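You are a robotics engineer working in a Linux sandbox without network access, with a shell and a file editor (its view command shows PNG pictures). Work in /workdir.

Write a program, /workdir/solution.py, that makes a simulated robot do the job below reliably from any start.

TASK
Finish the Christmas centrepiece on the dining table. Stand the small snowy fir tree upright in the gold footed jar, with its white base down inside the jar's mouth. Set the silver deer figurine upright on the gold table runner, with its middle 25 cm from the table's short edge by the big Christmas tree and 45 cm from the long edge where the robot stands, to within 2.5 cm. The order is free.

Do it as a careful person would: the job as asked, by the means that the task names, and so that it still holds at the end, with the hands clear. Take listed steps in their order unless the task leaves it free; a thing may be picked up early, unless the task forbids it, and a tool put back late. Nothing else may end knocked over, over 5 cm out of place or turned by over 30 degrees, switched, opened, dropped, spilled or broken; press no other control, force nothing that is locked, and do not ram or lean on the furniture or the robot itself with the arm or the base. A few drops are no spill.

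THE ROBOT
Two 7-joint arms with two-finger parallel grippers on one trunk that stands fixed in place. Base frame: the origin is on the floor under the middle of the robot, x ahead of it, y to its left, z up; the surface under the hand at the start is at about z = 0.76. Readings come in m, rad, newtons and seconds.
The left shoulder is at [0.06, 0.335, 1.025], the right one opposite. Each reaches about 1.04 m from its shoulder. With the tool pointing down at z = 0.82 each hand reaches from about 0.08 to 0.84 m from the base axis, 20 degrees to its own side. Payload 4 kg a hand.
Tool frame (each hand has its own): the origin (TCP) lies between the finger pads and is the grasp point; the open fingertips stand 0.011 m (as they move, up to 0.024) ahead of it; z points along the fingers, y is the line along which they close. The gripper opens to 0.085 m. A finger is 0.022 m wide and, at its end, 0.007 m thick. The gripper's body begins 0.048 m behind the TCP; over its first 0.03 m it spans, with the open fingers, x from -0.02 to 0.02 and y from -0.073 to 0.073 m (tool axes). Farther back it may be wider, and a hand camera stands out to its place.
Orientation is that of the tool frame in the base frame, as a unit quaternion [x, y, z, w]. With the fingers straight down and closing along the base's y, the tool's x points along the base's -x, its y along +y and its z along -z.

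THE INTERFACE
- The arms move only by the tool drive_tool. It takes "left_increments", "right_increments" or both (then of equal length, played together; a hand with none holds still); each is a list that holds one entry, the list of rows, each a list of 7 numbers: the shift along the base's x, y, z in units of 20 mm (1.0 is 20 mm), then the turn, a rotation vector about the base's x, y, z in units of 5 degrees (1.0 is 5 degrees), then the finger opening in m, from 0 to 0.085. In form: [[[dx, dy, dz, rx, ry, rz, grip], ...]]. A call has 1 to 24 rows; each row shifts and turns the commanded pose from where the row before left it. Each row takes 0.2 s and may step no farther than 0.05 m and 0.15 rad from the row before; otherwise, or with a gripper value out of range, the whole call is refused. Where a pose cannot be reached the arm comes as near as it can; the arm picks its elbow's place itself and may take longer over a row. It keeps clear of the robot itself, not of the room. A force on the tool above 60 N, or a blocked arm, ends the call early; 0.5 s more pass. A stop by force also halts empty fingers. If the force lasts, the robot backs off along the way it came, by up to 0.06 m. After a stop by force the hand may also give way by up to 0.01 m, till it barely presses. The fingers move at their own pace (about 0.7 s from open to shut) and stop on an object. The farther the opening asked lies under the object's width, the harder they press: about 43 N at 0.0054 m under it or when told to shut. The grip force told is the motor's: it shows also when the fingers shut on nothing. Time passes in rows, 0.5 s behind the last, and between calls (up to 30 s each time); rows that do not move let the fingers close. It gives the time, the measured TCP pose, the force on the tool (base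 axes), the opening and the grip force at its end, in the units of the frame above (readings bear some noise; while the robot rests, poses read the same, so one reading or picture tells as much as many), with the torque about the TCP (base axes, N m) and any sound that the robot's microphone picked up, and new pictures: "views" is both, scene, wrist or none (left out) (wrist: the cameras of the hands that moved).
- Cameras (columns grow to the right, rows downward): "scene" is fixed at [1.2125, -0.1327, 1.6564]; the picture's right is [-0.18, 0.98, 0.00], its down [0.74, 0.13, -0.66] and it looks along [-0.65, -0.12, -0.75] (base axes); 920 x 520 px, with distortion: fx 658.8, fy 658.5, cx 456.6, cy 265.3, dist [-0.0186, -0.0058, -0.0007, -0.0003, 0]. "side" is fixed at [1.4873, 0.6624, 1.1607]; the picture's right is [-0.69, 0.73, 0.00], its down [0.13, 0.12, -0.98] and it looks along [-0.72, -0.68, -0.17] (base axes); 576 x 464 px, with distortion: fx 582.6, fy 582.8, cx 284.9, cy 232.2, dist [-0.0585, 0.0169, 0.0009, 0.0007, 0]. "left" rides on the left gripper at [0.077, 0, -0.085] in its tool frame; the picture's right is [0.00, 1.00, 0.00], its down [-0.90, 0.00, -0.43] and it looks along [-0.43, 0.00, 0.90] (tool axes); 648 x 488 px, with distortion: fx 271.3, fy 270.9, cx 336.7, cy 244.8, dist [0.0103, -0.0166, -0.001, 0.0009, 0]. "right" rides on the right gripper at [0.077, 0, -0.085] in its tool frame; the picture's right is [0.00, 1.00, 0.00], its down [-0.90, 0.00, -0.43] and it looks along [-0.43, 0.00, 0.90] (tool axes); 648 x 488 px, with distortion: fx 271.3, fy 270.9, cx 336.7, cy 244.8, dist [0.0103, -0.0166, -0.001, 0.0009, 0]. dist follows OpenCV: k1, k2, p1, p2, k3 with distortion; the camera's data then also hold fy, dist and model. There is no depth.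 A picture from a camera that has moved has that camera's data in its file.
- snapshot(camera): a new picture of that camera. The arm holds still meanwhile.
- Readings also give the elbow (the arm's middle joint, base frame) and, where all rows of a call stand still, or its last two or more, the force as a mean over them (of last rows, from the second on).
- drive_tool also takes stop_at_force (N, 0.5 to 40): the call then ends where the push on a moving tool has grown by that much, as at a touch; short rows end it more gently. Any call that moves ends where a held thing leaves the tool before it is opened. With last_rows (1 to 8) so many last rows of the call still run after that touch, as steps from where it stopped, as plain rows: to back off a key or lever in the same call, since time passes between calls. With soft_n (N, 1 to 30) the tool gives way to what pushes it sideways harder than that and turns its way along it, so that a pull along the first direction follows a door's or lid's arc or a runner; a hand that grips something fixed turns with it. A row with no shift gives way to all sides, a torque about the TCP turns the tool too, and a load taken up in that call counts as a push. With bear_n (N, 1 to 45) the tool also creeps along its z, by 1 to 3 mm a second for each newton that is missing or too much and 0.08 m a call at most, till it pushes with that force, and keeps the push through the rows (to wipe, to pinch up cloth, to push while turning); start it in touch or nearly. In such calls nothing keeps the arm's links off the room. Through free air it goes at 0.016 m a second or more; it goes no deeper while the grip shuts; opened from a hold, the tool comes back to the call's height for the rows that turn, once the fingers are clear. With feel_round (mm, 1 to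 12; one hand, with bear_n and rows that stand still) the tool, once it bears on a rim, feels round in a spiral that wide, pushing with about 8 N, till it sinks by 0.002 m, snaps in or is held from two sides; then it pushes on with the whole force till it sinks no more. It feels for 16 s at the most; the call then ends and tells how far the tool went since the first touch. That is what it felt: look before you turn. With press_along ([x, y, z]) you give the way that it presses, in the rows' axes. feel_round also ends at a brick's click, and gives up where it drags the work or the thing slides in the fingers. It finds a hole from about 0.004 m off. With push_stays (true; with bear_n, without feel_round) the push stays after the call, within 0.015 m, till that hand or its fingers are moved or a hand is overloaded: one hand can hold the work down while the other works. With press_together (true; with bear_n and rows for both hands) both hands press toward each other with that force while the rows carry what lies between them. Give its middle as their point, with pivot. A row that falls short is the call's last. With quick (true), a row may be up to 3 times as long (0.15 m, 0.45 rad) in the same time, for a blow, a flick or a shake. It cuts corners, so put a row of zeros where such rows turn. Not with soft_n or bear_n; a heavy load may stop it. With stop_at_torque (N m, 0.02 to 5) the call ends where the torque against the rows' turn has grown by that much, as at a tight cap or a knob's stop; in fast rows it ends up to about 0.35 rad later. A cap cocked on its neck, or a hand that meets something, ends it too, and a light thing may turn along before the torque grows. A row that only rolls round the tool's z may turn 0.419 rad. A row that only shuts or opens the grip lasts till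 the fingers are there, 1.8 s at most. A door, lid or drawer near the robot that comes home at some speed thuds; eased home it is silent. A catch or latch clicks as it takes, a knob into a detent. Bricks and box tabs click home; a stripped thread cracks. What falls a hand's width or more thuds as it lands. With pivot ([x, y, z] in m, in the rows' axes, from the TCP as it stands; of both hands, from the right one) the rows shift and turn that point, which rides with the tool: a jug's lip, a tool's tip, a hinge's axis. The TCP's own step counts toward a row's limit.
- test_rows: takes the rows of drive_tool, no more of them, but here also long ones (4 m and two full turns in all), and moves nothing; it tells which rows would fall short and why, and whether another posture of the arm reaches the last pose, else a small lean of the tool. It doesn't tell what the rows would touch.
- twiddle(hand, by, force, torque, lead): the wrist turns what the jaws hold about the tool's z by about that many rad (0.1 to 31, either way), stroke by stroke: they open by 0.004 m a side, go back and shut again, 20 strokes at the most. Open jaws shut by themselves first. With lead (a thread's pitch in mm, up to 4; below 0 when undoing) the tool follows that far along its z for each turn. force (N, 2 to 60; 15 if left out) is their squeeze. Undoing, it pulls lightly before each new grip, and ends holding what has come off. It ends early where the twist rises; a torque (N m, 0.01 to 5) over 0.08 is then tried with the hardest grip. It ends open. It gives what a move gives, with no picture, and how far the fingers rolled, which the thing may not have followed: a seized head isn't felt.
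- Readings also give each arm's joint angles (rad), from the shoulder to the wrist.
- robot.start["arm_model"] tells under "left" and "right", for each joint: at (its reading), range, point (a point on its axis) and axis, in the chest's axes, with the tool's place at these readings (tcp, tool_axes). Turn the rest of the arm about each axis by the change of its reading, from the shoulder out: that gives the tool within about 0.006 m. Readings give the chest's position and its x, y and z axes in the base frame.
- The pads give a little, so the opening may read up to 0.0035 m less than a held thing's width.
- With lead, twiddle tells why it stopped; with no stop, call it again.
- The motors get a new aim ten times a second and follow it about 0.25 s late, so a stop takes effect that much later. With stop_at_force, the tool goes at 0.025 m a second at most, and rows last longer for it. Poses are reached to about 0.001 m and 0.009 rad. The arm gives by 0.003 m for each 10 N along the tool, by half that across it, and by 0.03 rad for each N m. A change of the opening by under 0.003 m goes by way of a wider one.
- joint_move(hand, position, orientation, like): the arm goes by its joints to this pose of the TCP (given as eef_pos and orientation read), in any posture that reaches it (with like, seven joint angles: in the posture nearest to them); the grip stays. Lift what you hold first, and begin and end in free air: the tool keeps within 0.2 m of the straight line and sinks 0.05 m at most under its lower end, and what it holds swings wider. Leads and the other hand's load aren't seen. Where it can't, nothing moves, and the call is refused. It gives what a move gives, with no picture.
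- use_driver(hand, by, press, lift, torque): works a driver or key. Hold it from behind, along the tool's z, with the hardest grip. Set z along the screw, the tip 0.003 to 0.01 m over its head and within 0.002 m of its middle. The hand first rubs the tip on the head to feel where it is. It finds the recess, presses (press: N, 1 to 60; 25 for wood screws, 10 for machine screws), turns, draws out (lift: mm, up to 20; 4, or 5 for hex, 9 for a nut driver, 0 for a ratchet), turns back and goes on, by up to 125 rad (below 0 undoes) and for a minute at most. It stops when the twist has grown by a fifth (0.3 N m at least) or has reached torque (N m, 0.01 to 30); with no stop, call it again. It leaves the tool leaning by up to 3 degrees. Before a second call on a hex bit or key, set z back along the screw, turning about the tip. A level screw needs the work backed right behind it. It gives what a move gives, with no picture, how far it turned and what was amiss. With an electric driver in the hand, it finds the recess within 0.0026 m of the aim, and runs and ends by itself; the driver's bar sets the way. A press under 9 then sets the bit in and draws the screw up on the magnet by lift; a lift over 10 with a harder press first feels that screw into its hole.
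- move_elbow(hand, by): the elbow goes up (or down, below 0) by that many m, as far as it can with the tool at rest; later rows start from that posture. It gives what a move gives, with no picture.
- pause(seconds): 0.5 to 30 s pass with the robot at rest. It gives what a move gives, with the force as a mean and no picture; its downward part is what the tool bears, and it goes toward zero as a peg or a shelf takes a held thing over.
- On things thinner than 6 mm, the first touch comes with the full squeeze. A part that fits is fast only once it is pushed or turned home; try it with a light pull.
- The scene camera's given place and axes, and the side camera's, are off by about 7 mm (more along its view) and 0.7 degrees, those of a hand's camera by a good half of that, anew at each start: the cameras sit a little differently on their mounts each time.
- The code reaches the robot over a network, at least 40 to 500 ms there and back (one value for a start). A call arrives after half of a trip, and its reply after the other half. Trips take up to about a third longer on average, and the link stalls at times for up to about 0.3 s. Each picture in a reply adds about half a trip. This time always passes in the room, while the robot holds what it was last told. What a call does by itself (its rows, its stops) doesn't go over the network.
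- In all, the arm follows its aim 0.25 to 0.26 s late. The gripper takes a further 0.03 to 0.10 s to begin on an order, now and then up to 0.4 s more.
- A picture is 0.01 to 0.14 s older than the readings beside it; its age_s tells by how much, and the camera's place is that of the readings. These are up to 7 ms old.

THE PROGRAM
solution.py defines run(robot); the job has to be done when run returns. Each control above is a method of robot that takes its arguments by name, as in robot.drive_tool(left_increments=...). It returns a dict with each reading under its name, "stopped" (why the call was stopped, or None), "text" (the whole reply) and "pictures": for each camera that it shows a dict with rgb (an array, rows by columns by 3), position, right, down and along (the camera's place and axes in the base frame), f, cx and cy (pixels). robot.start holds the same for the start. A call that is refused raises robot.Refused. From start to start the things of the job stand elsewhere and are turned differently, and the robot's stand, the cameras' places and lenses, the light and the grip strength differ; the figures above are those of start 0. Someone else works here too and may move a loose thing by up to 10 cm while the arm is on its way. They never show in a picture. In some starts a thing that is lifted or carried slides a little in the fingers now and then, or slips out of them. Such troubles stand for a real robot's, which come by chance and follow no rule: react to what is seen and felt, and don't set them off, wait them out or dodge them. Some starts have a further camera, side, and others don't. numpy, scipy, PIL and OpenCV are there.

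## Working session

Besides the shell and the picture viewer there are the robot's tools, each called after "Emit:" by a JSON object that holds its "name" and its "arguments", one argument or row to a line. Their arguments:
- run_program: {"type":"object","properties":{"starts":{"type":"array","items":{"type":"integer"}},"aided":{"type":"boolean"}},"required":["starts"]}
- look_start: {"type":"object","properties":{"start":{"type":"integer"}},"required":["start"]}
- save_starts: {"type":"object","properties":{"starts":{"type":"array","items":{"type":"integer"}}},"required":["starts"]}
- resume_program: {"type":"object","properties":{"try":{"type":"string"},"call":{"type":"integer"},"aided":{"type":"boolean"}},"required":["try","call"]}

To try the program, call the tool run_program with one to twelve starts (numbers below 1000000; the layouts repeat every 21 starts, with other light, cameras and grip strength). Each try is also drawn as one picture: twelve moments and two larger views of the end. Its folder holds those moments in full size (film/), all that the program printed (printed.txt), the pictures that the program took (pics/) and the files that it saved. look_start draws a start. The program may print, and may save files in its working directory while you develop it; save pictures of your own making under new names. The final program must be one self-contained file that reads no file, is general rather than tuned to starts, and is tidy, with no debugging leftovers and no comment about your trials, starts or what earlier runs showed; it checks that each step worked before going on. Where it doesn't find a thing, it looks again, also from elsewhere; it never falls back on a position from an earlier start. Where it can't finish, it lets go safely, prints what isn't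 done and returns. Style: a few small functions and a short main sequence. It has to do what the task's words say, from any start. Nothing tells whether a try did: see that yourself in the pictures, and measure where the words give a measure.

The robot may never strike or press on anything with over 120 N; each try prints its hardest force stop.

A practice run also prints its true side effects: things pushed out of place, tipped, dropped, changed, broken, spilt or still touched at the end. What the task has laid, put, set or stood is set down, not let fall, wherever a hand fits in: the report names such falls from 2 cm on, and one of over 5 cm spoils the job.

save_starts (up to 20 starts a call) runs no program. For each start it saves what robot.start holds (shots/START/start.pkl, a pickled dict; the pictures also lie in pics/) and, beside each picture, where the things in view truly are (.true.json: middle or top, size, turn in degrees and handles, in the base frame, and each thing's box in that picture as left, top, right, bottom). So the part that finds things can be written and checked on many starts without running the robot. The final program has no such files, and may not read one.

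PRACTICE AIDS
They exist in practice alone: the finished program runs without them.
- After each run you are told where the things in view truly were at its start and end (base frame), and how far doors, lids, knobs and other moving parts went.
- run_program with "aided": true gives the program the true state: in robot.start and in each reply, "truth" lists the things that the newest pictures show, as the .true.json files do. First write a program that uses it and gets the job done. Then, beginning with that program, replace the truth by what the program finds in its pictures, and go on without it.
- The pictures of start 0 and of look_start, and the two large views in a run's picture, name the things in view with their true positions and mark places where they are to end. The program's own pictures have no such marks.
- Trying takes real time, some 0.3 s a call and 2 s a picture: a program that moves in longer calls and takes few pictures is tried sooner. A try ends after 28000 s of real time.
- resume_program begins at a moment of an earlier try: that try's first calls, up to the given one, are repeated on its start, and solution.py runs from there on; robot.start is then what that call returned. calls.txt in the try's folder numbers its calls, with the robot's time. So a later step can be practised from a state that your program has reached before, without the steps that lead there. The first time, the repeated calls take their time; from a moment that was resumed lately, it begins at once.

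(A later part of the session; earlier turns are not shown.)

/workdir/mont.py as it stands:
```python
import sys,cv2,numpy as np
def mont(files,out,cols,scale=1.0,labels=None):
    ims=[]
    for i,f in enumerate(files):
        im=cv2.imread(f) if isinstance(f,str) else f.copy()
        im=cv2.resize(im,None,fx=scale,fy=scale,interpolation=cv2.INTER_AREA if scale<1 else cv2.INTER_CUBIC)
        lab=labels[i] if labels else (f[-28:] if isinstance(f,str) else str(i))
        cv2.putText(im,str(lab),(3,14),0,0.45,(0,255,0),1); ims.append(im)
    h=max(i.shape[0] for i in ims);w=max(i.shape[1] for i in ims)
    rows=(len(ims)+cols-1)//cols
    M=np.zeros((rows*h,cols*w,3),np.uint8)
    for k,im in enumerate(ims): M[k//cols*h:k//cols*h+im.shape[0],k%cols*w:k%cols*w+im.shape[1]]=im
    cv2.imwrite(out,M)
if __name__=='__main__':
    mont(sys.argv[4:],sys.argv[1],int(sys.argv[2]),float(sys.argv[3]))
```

Emit:
{"name": "run_program", "arguments": {
  "starts": [178,179,180,181,182,183,184,185,186,187,188,189]
}}

```text
start 178: the program ran to its end; ended at 584 s after 351 calls; force stops 0; side effects: none; picture: runs/026_start178/film.png
truly, at the start (base frame, m): small snowy fir tree middle [0.421, -0.178, 0.905], turned 74.0 degrees; deer figurine middle [0.373, 0.056, 0.844], turned -90.0 degrees; table runner middle [0.796, -0.613, 0.761], its own corners [[0.623, 0.305, 0.761], [0.622, -1.527, 0.761], [0.967, -1.529, 0.761], [0.967, 0.302, 0.761]], 100% lying open; glitter bauble middle [0.446, 0.513, 1.035], turned -11.0 degrees; hammered ball ornament middle [0.666, -0.397, 0.798], turned -120.0 degrees; jar lid middle [0.72, -0.257, 0.816], turned -50.0 degrees; pine sprig middle [0.831, -0.303, 0.913], turned -115.0 degrees; footed jar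 middle [0.79, -0.148, 0.829], turned -90.0 degrees; marbled platter middle [0.754, -0.559, 0.986], turned -87.0 degrees; tuft of snow batting middle [0.816, -0.332, 0.823]; toy sleigh middle [0.807, -0.349, 0.831], turned -115.0 degrees; plate easel middle [0.727, -0.56, 0.925], turned -87.0 degrees; bauble middle [0.344, 0.611, 0.912], turned -28.0 degrees
truly, at the end (base frame, m): small snowy fir tree middle [0.777, -0.123, 0.966], turned -55.0 degrees; deer figurine middle [0.751, 0.149, 0.845], turned 169.0 degrees; table runner middle [0.796, -0.613, 0.761], its own corners [[0.623, 0.305, 0.761], [0.622, -1.527, 0.761], [0.967, -1.529, 0.761], [0.967, 0.302, 0.761]], 100% lying open; glitter bauble middle [0.446, 0.513, 1.035], turned -11.0 degrees; bauble middle [0.352, 0.663, 1.229], turned -31.0 degrees
Trying again: the fir is not where it was expected

start 179: the program ran to its end; ended at 521 s after 292 calls; force stops 0; side effects: none; picture: runs/026_start179/film.png
truly, at the start (base frame, m): small snowy fir tree middle [0.503, -0.172, 0.905], turned -90.0 degrees; jar top [0.79, -0.198, 0.803], turned -90.0 degrees; deer figurine middle [0.367, 0.028, 0.844], turned -90.0 degrees; table runner middle [0.796, -0.663, 0.761], its own corners [[0.623, 0.255, 0.761], [0.622, -1.577, 0.761], [0.967, -1.579, 0.761], [0.967, 0.252, 0.761]], 100% lying open; glitter bauble middle [0.446, 0.463, 1.035], turned -11.0 degrees; hammered ball ornament middle [0.666, -0.447, 0.798], turned -120.0 degrees; jar lid middle [0.72, -0.307, 0.816], turned -50.0 degrees; pine sprig middle [0.831, -0.353, 0.913], turned -115.0 degrees; footed jar middle [0.79, -0.198, 0.829], turned -90.0 degrees; marbled platter middle [0.754, -0.609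, 0.986], turned -87.0 degrees
truly, at the end (base frame, m): small snowy fir tree middle [0.784, -0.171, 0.968], turned -70.0 degrees; deer figurine middle [0.75, 0.099, 0.846], turned 169.0 degrees; table runner middle [0.796, -0.663, 0.761], its own corners [[0.623, 0.255, 0.761], [0.622, -1.577, 0.761], [0.967, -1.579, 0.761], [0.967, 0.252, 0.761]], 100% lying open; glitter bauble middle [0.446, 0.463, 1.035], turned -11.0 degrees; bauble middle [0.352, 0.613, 1.229], turned -31.0 degrees; glitter bauble middle [0.42, 0.613, 1.346], turned -20.0 degrees

start 180: the program ran to its end; ended at 897 s after 563 calls; force stops 0; side effects: none; picture: runs/026_start180/film.png
truly, at the start (base frame, m): small snowy fir tree middle [0.453, -0.172, 0.905], turned -90.0 degrees; jar top [0.74, -0.198, 0.803], turned -90.0 degrees; deer figurine middle [0.289, 0.131, 0.844], turned -90.0 degrees; table runner middle [0.746, -0.663, 0.761], its own corners [[0.573, 0.255, 0.761], [0.572, -1.577, 0.761], [0.917, -1.579, 0.761], [0.917, 0.252, 0.761]], 100% lying open; glitter bauble middle [0.396, 0.463, 1.035], turned -11.0 degrees; jar lid middle [0.67, -0.307, 0.816], turned -50.0 degrees; footed jar middle [0.74, -0.198, 0.829], turned -90.0 degrees; pine sprig middle [0.781, -0.353, 0.913], turned -115.0 degrees
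truly, at the end (base frame, m): small snowy fir tree middle [0.736, -0.171, 0.967], turned -70.0 degrees; deer figurine middle [0.701, 0.1, 0.846], turned 169.0 degrees; table runner middle [0.746, -0.663, 0.761], its own corners [[0.572, 0.254, 0.761], [0.572, -1.577, 0.761], [0.917, -1.579, 0.761], [0.917, 0.252, 0.761]], 100% lying open; glitter bauble middle [0.396, 0.463, 1.035], turned -11.0 degrees
Trying again: the fir is not in the fingers

start 181: the program ran to its end; ended at 446 s after 299 calls; force stops 0; side effects: none; picture: runs/026_start181/film.png
truly, at the start (base frame, m): small snowy fir tree middle [0.402, -0.206, 0.905], turned 87.0 degrees; deer figurine middle [0.402, 0.197, 0.844], turned -90.0 degrees; table runner middle [0.796, -0.613, 0.761], its own corners [[0.623, 0.305, 0.761], [0.622, -1.527, 0.761], [0.967, -1.529, 0.761], [0.967, 0.302, 0.761]], 100% lying open; glitter bauble middle [0.446, 0.513, 1.035], turned -11.0 degrees; jar lid middle [0.72, -0.257, 0.816], turned -50.0 degrees; footed jar middle [0.79, -0.148, 0.829], turned -90.0 degrees; hammered ball ornament middle [0.666, -0.397, 0.798], turned -120.0 degrees; pine sprig middle [0.831, -0.303, 0.913], turned -115.0 degrees
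truly, at the end (base frame, m): small snowy fir tree middle [0.777, -0.121, 0.967], turned -55.0 degrees; deer figurine middle [0.751, 0.15, 0.845], turned 170.0 degrees; table runner middle [0.796, -0.613, 0.761], its own corners [[0.623, 0.305, 0.761], [0.622, -1.527, 0.761], [0.967, -1.529, 0.761], [0.967, 0.302, 0.761]], 100% lying open; glitter bauble middle [0.446, 0.513, 1.035], turned -11.0 degrees; bauble middle [0.352, 0.663, 1.229], turned -31.0 degrees

start 182: the program ran to its end; ended at 482 s after 293 calls; force stops 0; side effects: none; picture: runs/026_start182/film.png
truly, at the start (base frame, m): small snowy fir tree middle [0.453, -0.172, 0.905], turned -90.0 degrees; jar top [0.74, -0.198, 0.803], turned -90.0 degrees; deer figurine middle [0.339, 0.091, 0.844], turned -90.0 degrees; table runner middle [0.746, -0.663, 0.761], its own corners [[0.573, 0.255, 0.761], [0.572, -1.577, 0.761], [0.917, -1.579, 0.761], [0.917, 0.252, 0.761]], 100% lying open; glitter bauble middle [0.396, 0.463, 1.035], turned -11.0 degrees; jar lid middle [0.67, -0.307, 0.816], turned -50.0 degrees; footed jar middle [0.74, -0.198, 0.829], turned -90.0 degrees; pine sprig middle [0.781, -0.353, 0.913], turned -115.0 degrees; hammered ball ornament middle [0.616, -0.447, 0.798], turned -120.0 degrees
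truly, at the end (base frame, m): small snowy fir tree middle [0.733, -0.172, 0.968], turned -70.0 degrees; deer figurine middle [0.7, 0.1, 0.845], turned 169.0 degrees; table runner middle [0.746, -0.663, 0.761], its own corners [[0.573, 0.255, 0.761], [0.572, -1.577, 0.761], [0.917, -1.579, 0.761], [0.917, 0.252, 0.761]], 100% lying open

start 183: the program ran to its end; ended at 435 s after 303 calls; force stops 0; side effects: none; picture: runs/026_start183/film.png
truly, at the start (base frame, m): small snowy fir tree middle [0.471, -0.126, 0.905], turned 76.0 degrees; jar top [0.79, -0.098, 0.803], turned -90.0 degrees; deer figurine middle [0.377, 0.283, 0.844], turned -90.0 degrees; table runner middle [0.796, -0.563, 0.761], its own corners [[0.623, 0.355, 0.761], [0.622, -1.477, 0.761], [0.967, -1.479, 0.761], [0.967, 0.352, 0.761]], 100% lying open; glitter bauble middle [0.446, 0.563, 1.035], turned -11.0 degrees; jar lid middle [0.72, -0.207, 0.816], turned -50.0 degrees; pine sprig middle [0.831, -0.253, 0.913], turned -115.0 degrees; footed jar middle [0.79, -0.098, 0.829], turned -90.0 degrees; hammered ball ornament middle [0.666, -0.347, 0.798], turned -120.0 degrees; tuft of snow batting middle [0.816, -0.282, 0.823]; toy sleigh middle [0.807, -0.299, 0.831], turned -115.0 degrees
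truly, at the end (base frame, m): small snowy fir tree middle [0.785, -0.07, 0.967], turned -71.0 degrees; deer figurine middle [0.751, 0.2, 0.846], turned 170.0 degrees; table runner middle [0.796, -0.563, 0.761], its own corners [[0.623, 0.355, 0.761], [0.622, -1.477, 0.761], [0.967, -1.479, 0.761], [0.967, 0.352, 0.761]], 100% lying open; glitter bauble middle [0.446, 0.563, 1.035], turned -11.0 degrees

start 184: the program ran to its end; ended at 862 s after 540 calls; force stops 0; side effects: none; picture: runs/026_start184/film.png
truly, at the start (base frame, m): small snowy fir tree middle [0.43, -0.18, 0.905], turned 71.0 degrees; jar top [0.79, -0.148, 0.803], turned -90.0 degrees; deer figurine middle [0.342, 0.17, 0.844], turned -90.0 degrees; table runner middle [0.796, -0.613, 0.761], its own corners [[0.623, 0.305, 0.761], [0.622, -1.527, 0.761], [0.967, -1.529, 0.761], [0.967, 0.302, 0.761]], 100% lying open; hammered ball ornament middle [0.666, -0.397, 0.798], turned -120.0 degrees; jar lid middle [0.72, -0.257, 0.816], turned -50.0 degrees; glitter bauble middle [0.446, 0.513, 1.035], turned -11.0 degrees; pine sprig middle [0.831, -0.303, 0.913], turned -115.0 degrees; footed jar middle [0.79, -0.148, 0.829], turned -90.0 degrees; tuft of snow batting middle [0.816, -0.332, 0.823]; toy sleigh middle [0.807, -0.349, 0.831], turned -115.0 degrees; marbled platter middle [0.754, -0.559, 0.986], turned -87.0 degrees; plate easel middle [0.727, -0.56, 0.925], turned -87.0 degrees
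truly, at the end (base frame, m): small snowy fir tree middle [0.784, -0.122, 0.967], turned -70.0 degrees; deer figurine middle [0.75, 0.15, 0.846], turned 169.0 degrees; table runner middle [0.796, -0.613, 0.761], its own corners [[0.623, 0.305, 0.761], [0.622, -1.527, 0.761], [0.967, -1.529, 0.761], [0.967, 0.302, 0.761]], 100% lying open; glitter bauble middle [0.446, 0.513, 1.035], turned -11.0 degrees; bauble middle [0.352, 0.663, 1.229], turned -31.0 degrees
Trying again: the fir is not where it was expected

start 185: the program ran to its end; ended at 581 s after 342 calls; force stops 0; side effects: none; picture: runs/026_start185/film.png
truly, at the start (base frame, m): small snowy fir tree middle [0.469, -0.217, 0.905], turned -84.0 degrees; jar top [0.84, -0.198, 0.803], turned -90.0 degrees; deer figurine middle [0.451, 0.02, 0.844], turned -90.0 degrees; table runner middle [0.846, -0.663, 0.761], its own corners [[0.673, 0.255, 0.761], [0.672, -1.577, 0.761], [1.017, -1.579, 0.761], [1.017, 0.252, 0.761]], 100% lying open; glitter bauble middle [0.496, 0.463, 1.035], turned -11.0 degrees; hammered ball ornament middle [0.716, -0.447, 0.798], turned -120.0 degrees; jar lid middle [0.77, -0.307, 0.816], turned -50.0 degrees; pine sprig middle [0.881, -0.353, 0.913], turned -115.0 degrees; marbled platter middle [0.804, -0.609, 0.986], turned -87.0 degrees; plate easel middle [0.777, -0.61, 0.925], turned -87.0 degrees; tuft of snow batting middle [0.866, -0.382, 0.823]; toy sleigh middle [0.857, -0.399, 0.831], turned -115.0 degrees; footed jar middle [0.84, -0.198, 0.829], turned -90.0 degrees; bauble middle [0.394, 0.561, 0.912], turned -28.0 degrees
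truly, at the end (base frame, m): small snowy fir tree middle [0.834, -0.171, 0.968], turned -70.0 degrees; deer figurine middle [0.8, 0.099, 0.845], turned 169.0 degrees; table runner middle [0.846, -0.663, 0.761], its own corners [[0.673, 0.255, 0.761], [0.672, -1.577, 0.761], [1.017, -1.579, 0.761], [1.017, 0.252, 0.761]], 100% lying open; glitter bauble middle [0.496, 0.463, 1.035], turned -11.0 degrees
Trying again: the fir is not where it was expected

start 186: the program ran to its end; ended at 449 s after 292 calls; force stops 0; side effects: none; picture: runs/026_start186/film.png
truly, at the start (base frame, m): small snowy fir tree middle [0.553, -0.122, 0.905], turned -90.0 degrees; jar top [0.84, -0.148, 0.803], turned -90.0 degrees; deer figurine middle [0.432, 0.222, 0.844], turned -90.0 degrees; table runner middle [0.846, -0.613, 0.761], its own corners [[0.673, 0.305, 0.761], [0.672, -1.527, 0.761], [1.017, -1.529, 0.761], [1.017, 0.302, 0.761]], 100% lying open; glitter bauble middle [0.496, 0.513, 1.035], turned -11.0 degrees; hammered ball ornament middle [0.716, -0.397, 0.798], turned -120.0 degrees; jar lid middle [0.77, -0.257, 0.816], turned -50.0 degrees; pine sprig middle [0.881, -0.303, 0.913], turned -115.0 degrees; footed jar middle [0.84, -0.148, 0.829], turned -90.0 degrees
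truly, at the end (base frame, m): small snowy fir tree middle [0.833, -0.12, 0.969], turned -70.0 degrees; deer figurine middle [0.797, 0.147, 0.846], turned 169.0 degrees; table runner middle [0.846, -0.613, 0.761], its own corners [[0.673, 0.305, 0.761], [0.672, -1.527, 0.761], [1.017, -1.529, 0.761], [1.017, 0.302, 0.761]], 100% lying open; glitter bauble middle [0.496, 0.513, 1.035], turned -11.0 degrees

start 187: the program ran to its end; ended at 544 s after 311 calls; force stops 0; side effects: none; picture: runs/026_start187/film.png
truly, at the start (base frame, m): small snowy fir tree middle [0.421, -0.25, 0.905], turned 89.0 degrees; jar top [0.79, -0.198, 0.803], turned -90.0 degrees; deer figurine middle [0.358, 0.027, 0.844], turned -90.0 degrees; table runner middle [0.796, -0.663, 0.761], its own corners [[0.622, 0.255, 0.761], [0.622, -1.576, 0.761], [0.967, -1.579, 0.761], [0.967, 0.252, 0.761]], 100% lying open; glitter bauble middle [0.446, 0.463, 1.035], turned -11.0 degrees; hammered ball ornament middle [0.666, -0.447, 0.798], turned -120.0 degrees; jar lid middle [0.72, -0.307, 0.816], turned -50.0 degrees; pine sprig middle [0.831, -0.353, 0.913], turned -115.0 degrees; marbled platter middle [0.754, -0.609, 0.986], turned -87.0 degrees; plate easel middle [0.727, -0.61, 0.925], turned -87.0 degrees; tuft of snow batting middle [0.816, -0.382, 0.823]; toy sleigh middle [0.807, -0.399, 0.831], turned -115.0 degrees; footed jar middle [0.79, -0.198, 0.829], turned -90.0 degrees
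truly, at the end (base frame, m): small snowy fir tree middle [0.777, -0.172, 0.968], turned -56.0 degrees; deer figurine middle [0.751, 0.1, 0.845], turned 169.0 degrees; table runner middle [0.796, -0.663, 0.761], its own corners [[0.622, 0.255, 0.761], [0.622, -1.576, 0.761], [0.967, -1.579, 0.761], [0.967, 0.252, 0.761]], 100% lying open; glitter bauble middle [0.446, 0.463, 1.035], turned -11.0 degrees

start 188: the program ran to its end; ended at 515 s after 306 calls; force stops 0; side effects: none; picture: runs/026_start188/film.png
truly, at the start (base frame, m): small snowy fir tree middle [0.466, -0.181, 0.905], turned 74.0 degrees; jar top [0.84, -0.148, 0.803], turned -90.0 degrees; deer figurine middle [0.402, 0.142, 0.844], turned -90.0 degrees; table runner middle [0.846, -0.613, 0.761], its own corners [[0.673, 0.305, 0.761], [0.672, -1.527, 0.761], [1.017, -1.529, 0.761], [1.017, 0.302, 0.761]], 100% lying open; jar lid middle [0.77, -0.257, 0.816], turned -50.0 degrees; hammered ball ornament middle [0.716, -0.397, 0.798], turned -120.0 degrees; glitter bauble middle [0.496, 0.513, 1.035], turned -11.0 degrees; pine sprig middle [0.881, -0.303, 0.913], turned -115.0 degrees; footed jar middle [0.84, -0.148, 0.829], turned -90.0 degrees; tuft of snow batting middle [0.866, -0.332, 0.823]; toy sleigh middle [0.857, -0.349, 0.831], turned -115.0 degrees
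truly, at the end (base frame, m): small snowy fir tree middle [0.826, -0.124, 0.965], turned -55.0 degrees; deer figurine middle [0.799, 0.15, 0.846], turned 170.0 degrees; table runner middle [0.846, -0.613, 0.761], its own corners [[0.673, 0.305, 0.761], [0.672, -1.527, 0.761], [1.017, -1.529, 0.761], [1.017, 0.302, 0.761]], 100% lying open; glitter bauble middle [0.496, 0.513, 1.035], turned -11.0 degrees; bauble middle [0.402, 0.663, 1.229], turned -31.0 degrees

start 189: the program ran to its end; ended at 505 s after 293 calls; force stops 0; side effects: none; picture: runs/026_start189/film.png
truly, at the start (base frame, m): small snowy fir tree middle [0.553, -0.172, 0.905], turned -90.0 degrees; deer figurine middle [0.418, 0.036, 0.844], turned -90.0 degrees; table runner middle [0.846, -0.663, 0.761], its own corners [[0.673, 0.255, 0.761], [0.672, -1.577, 0.761], [1.017, -1.579, 0.761], [1.017, 0.252, 0.761]], 100% lying open; glitter bauble middle [0.496, 0.463, 1.035], turned -11.0 degrees; hammered ball ornament middle [0.716, -0.447, 0.798], turned -120.0 degrees; jar lid middle [0.77, -0.307, 0.816], turned -50.0 degrees; pine sprig middle [0.881, -0.353, 0.913], turned -115.0 degrees; footed jar middle [0.84, -0.198, 0.829], turned -90.0 degrees
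truly, at the end (base frame, m): small snowy fir tree middle [0.834, -0.171, 0.968], turned -70.0 degrees; deer figurine middle [0.8, 0.096, 0.846], turned 169.0 degrees; table runner middle [0.846, -0.663, 0.761], its own corners [[0.673, 0.255, 0.761], [0.672, -1.577, 0.761], [1.017, -1.579, 0.761], [1.017, 0.252, 0.761]], 100% lying open; glitter bauble middle [0.496, 0.463, 1.035], turned -11.0 degrees; bauble middle [0.402, 0.613, 1.229], turned -31.0 degrees
```

```bash
cd /workdir; ls runs/026_start180/film; python - <<'E'
import cv2,glob
from mont import mont
ims=[];lab=[]
for s in range(178,190):
    f=cv2.imread(f'runs/026_start{s}/film.png'); h=f.shape[0]; ims.append(f[int(h*.6):,:640]); lab.append(s)
mont(ims,'v/ends.png',4,0.6,lab)
ims=[];lab=[]
for s in (178,185):
    f=cv2.imread(f'runs/026_start{s}/film.png'); h=f.shape[0]; ims.append(f[:int(h*.4)]); lab.append(s)
mont(ims,'v/re.png',1,1.0,['          %d'%s for s in lab])
E
cmp solution.py runs/026_start189/solution.py && echo same
```

```text
00_0s.png
01_35s.png
02_82s.png
03_118s.png
04_149s.png
05_205s.png
06_289s.png
07_360s.png
08_454s.png
09_560s.png
10_780s.png
11_897s.png
same
```

View /workdir/v/ends.png

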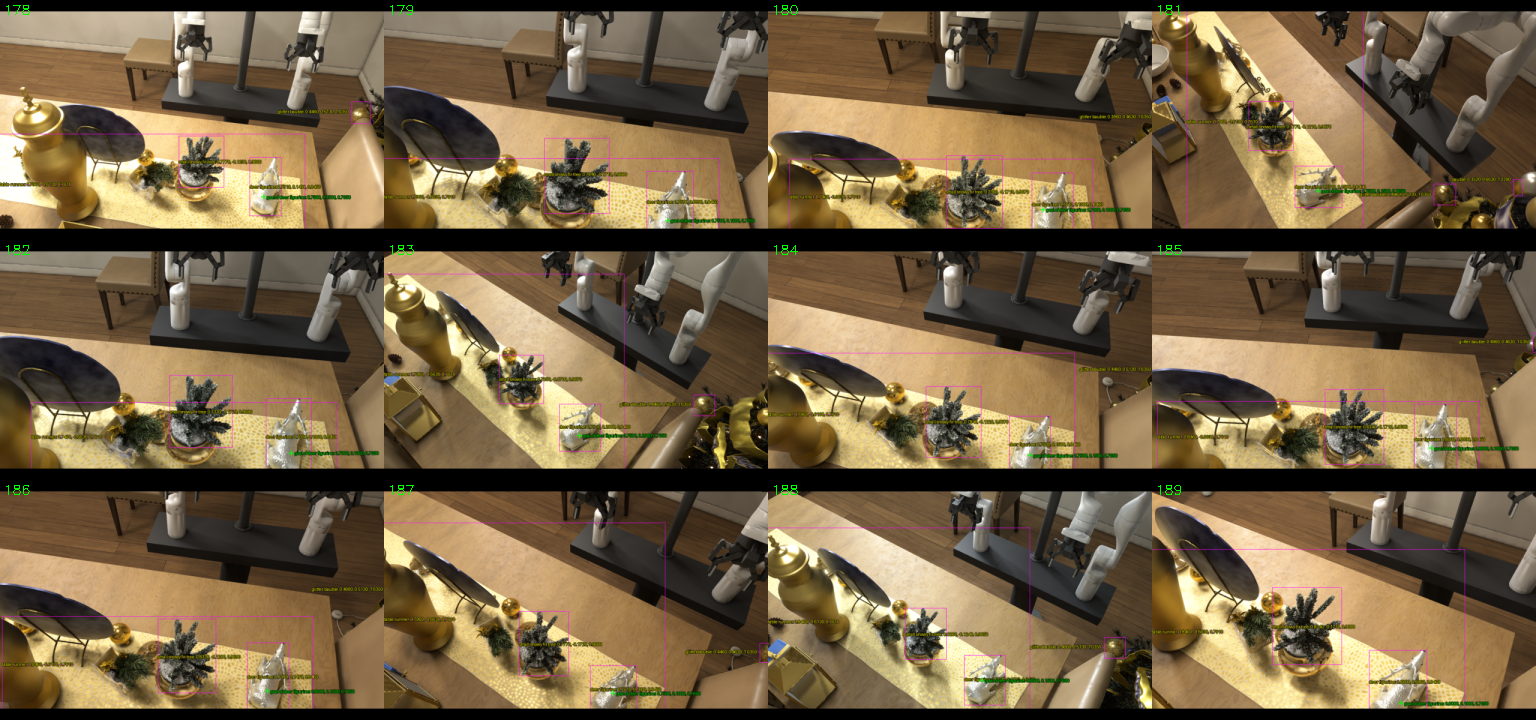

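View /workdir/runs/026_start180/film.png

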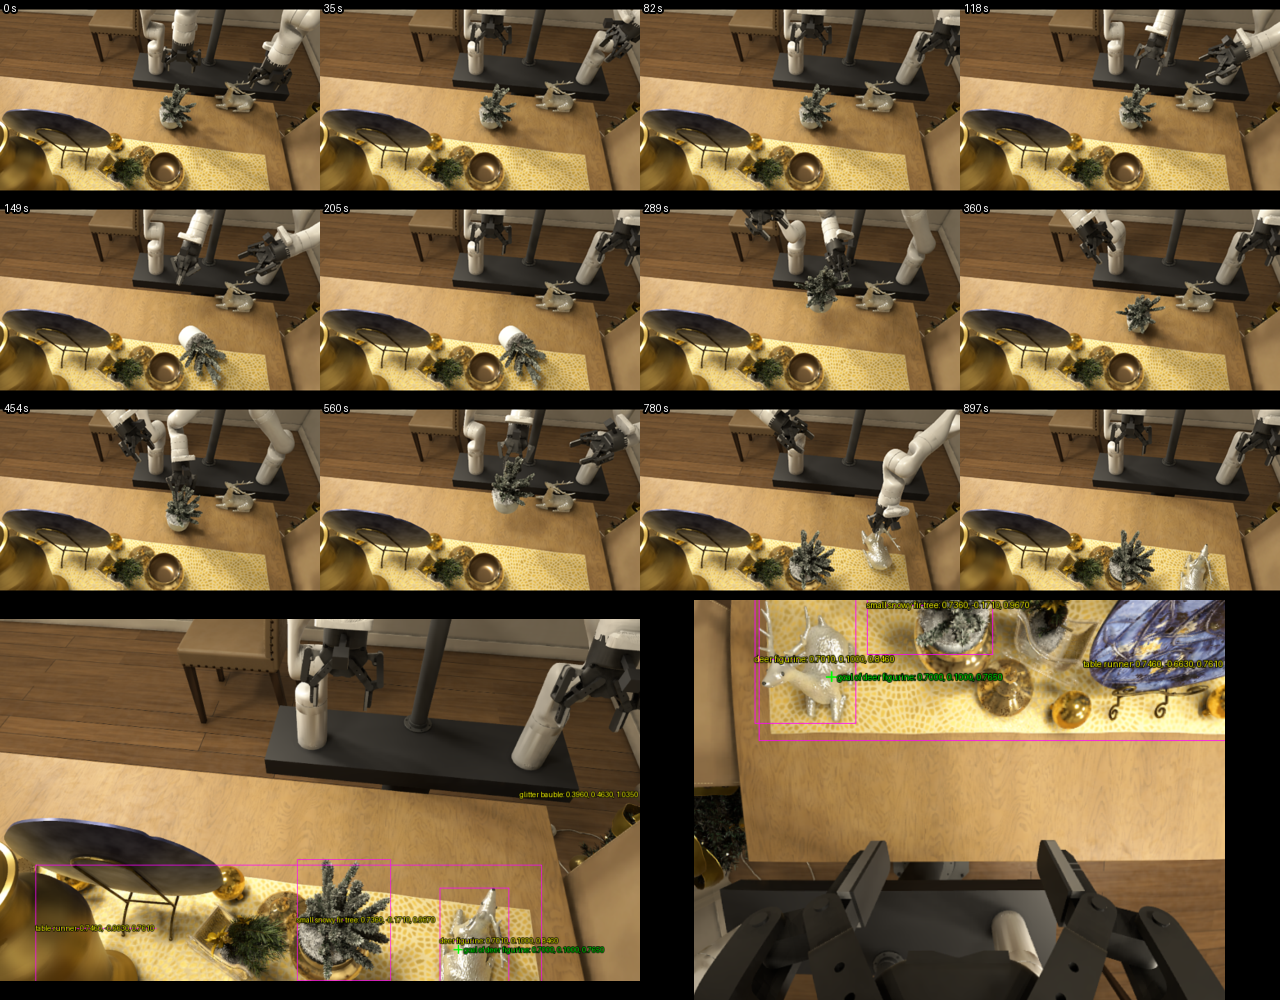

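View /workdir/runs/026_start184/film.png

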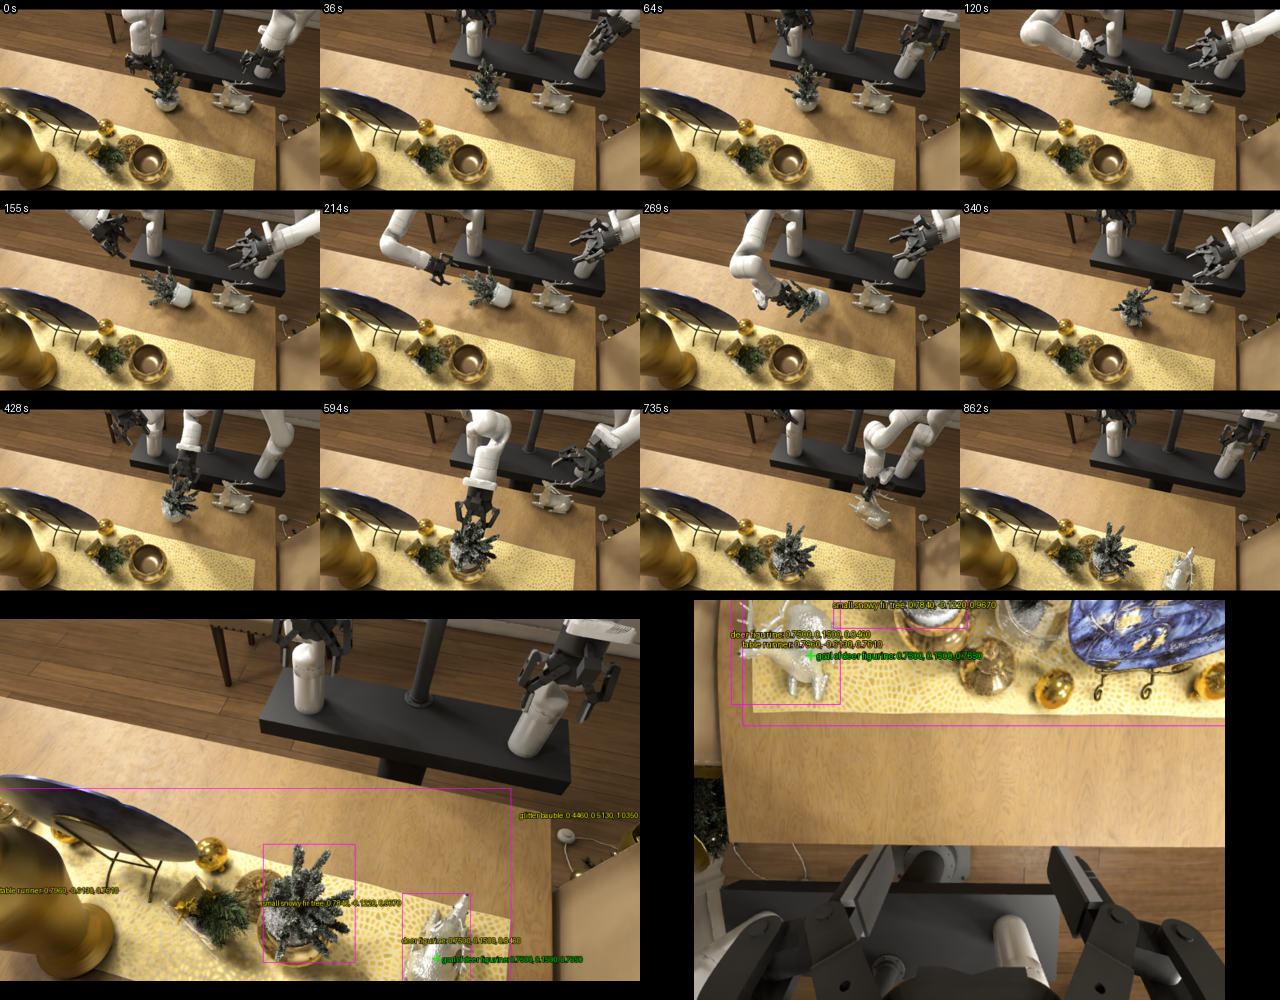

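View /workdir/v/re.png

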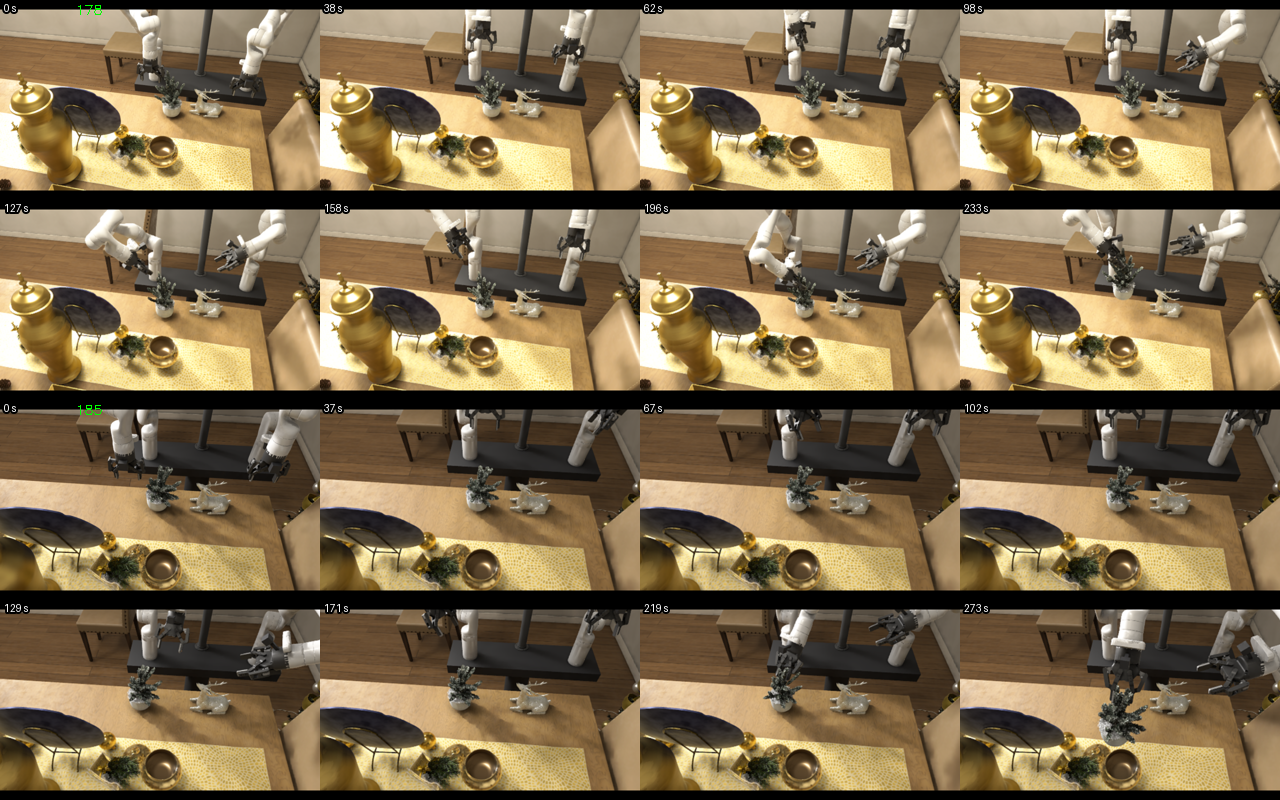

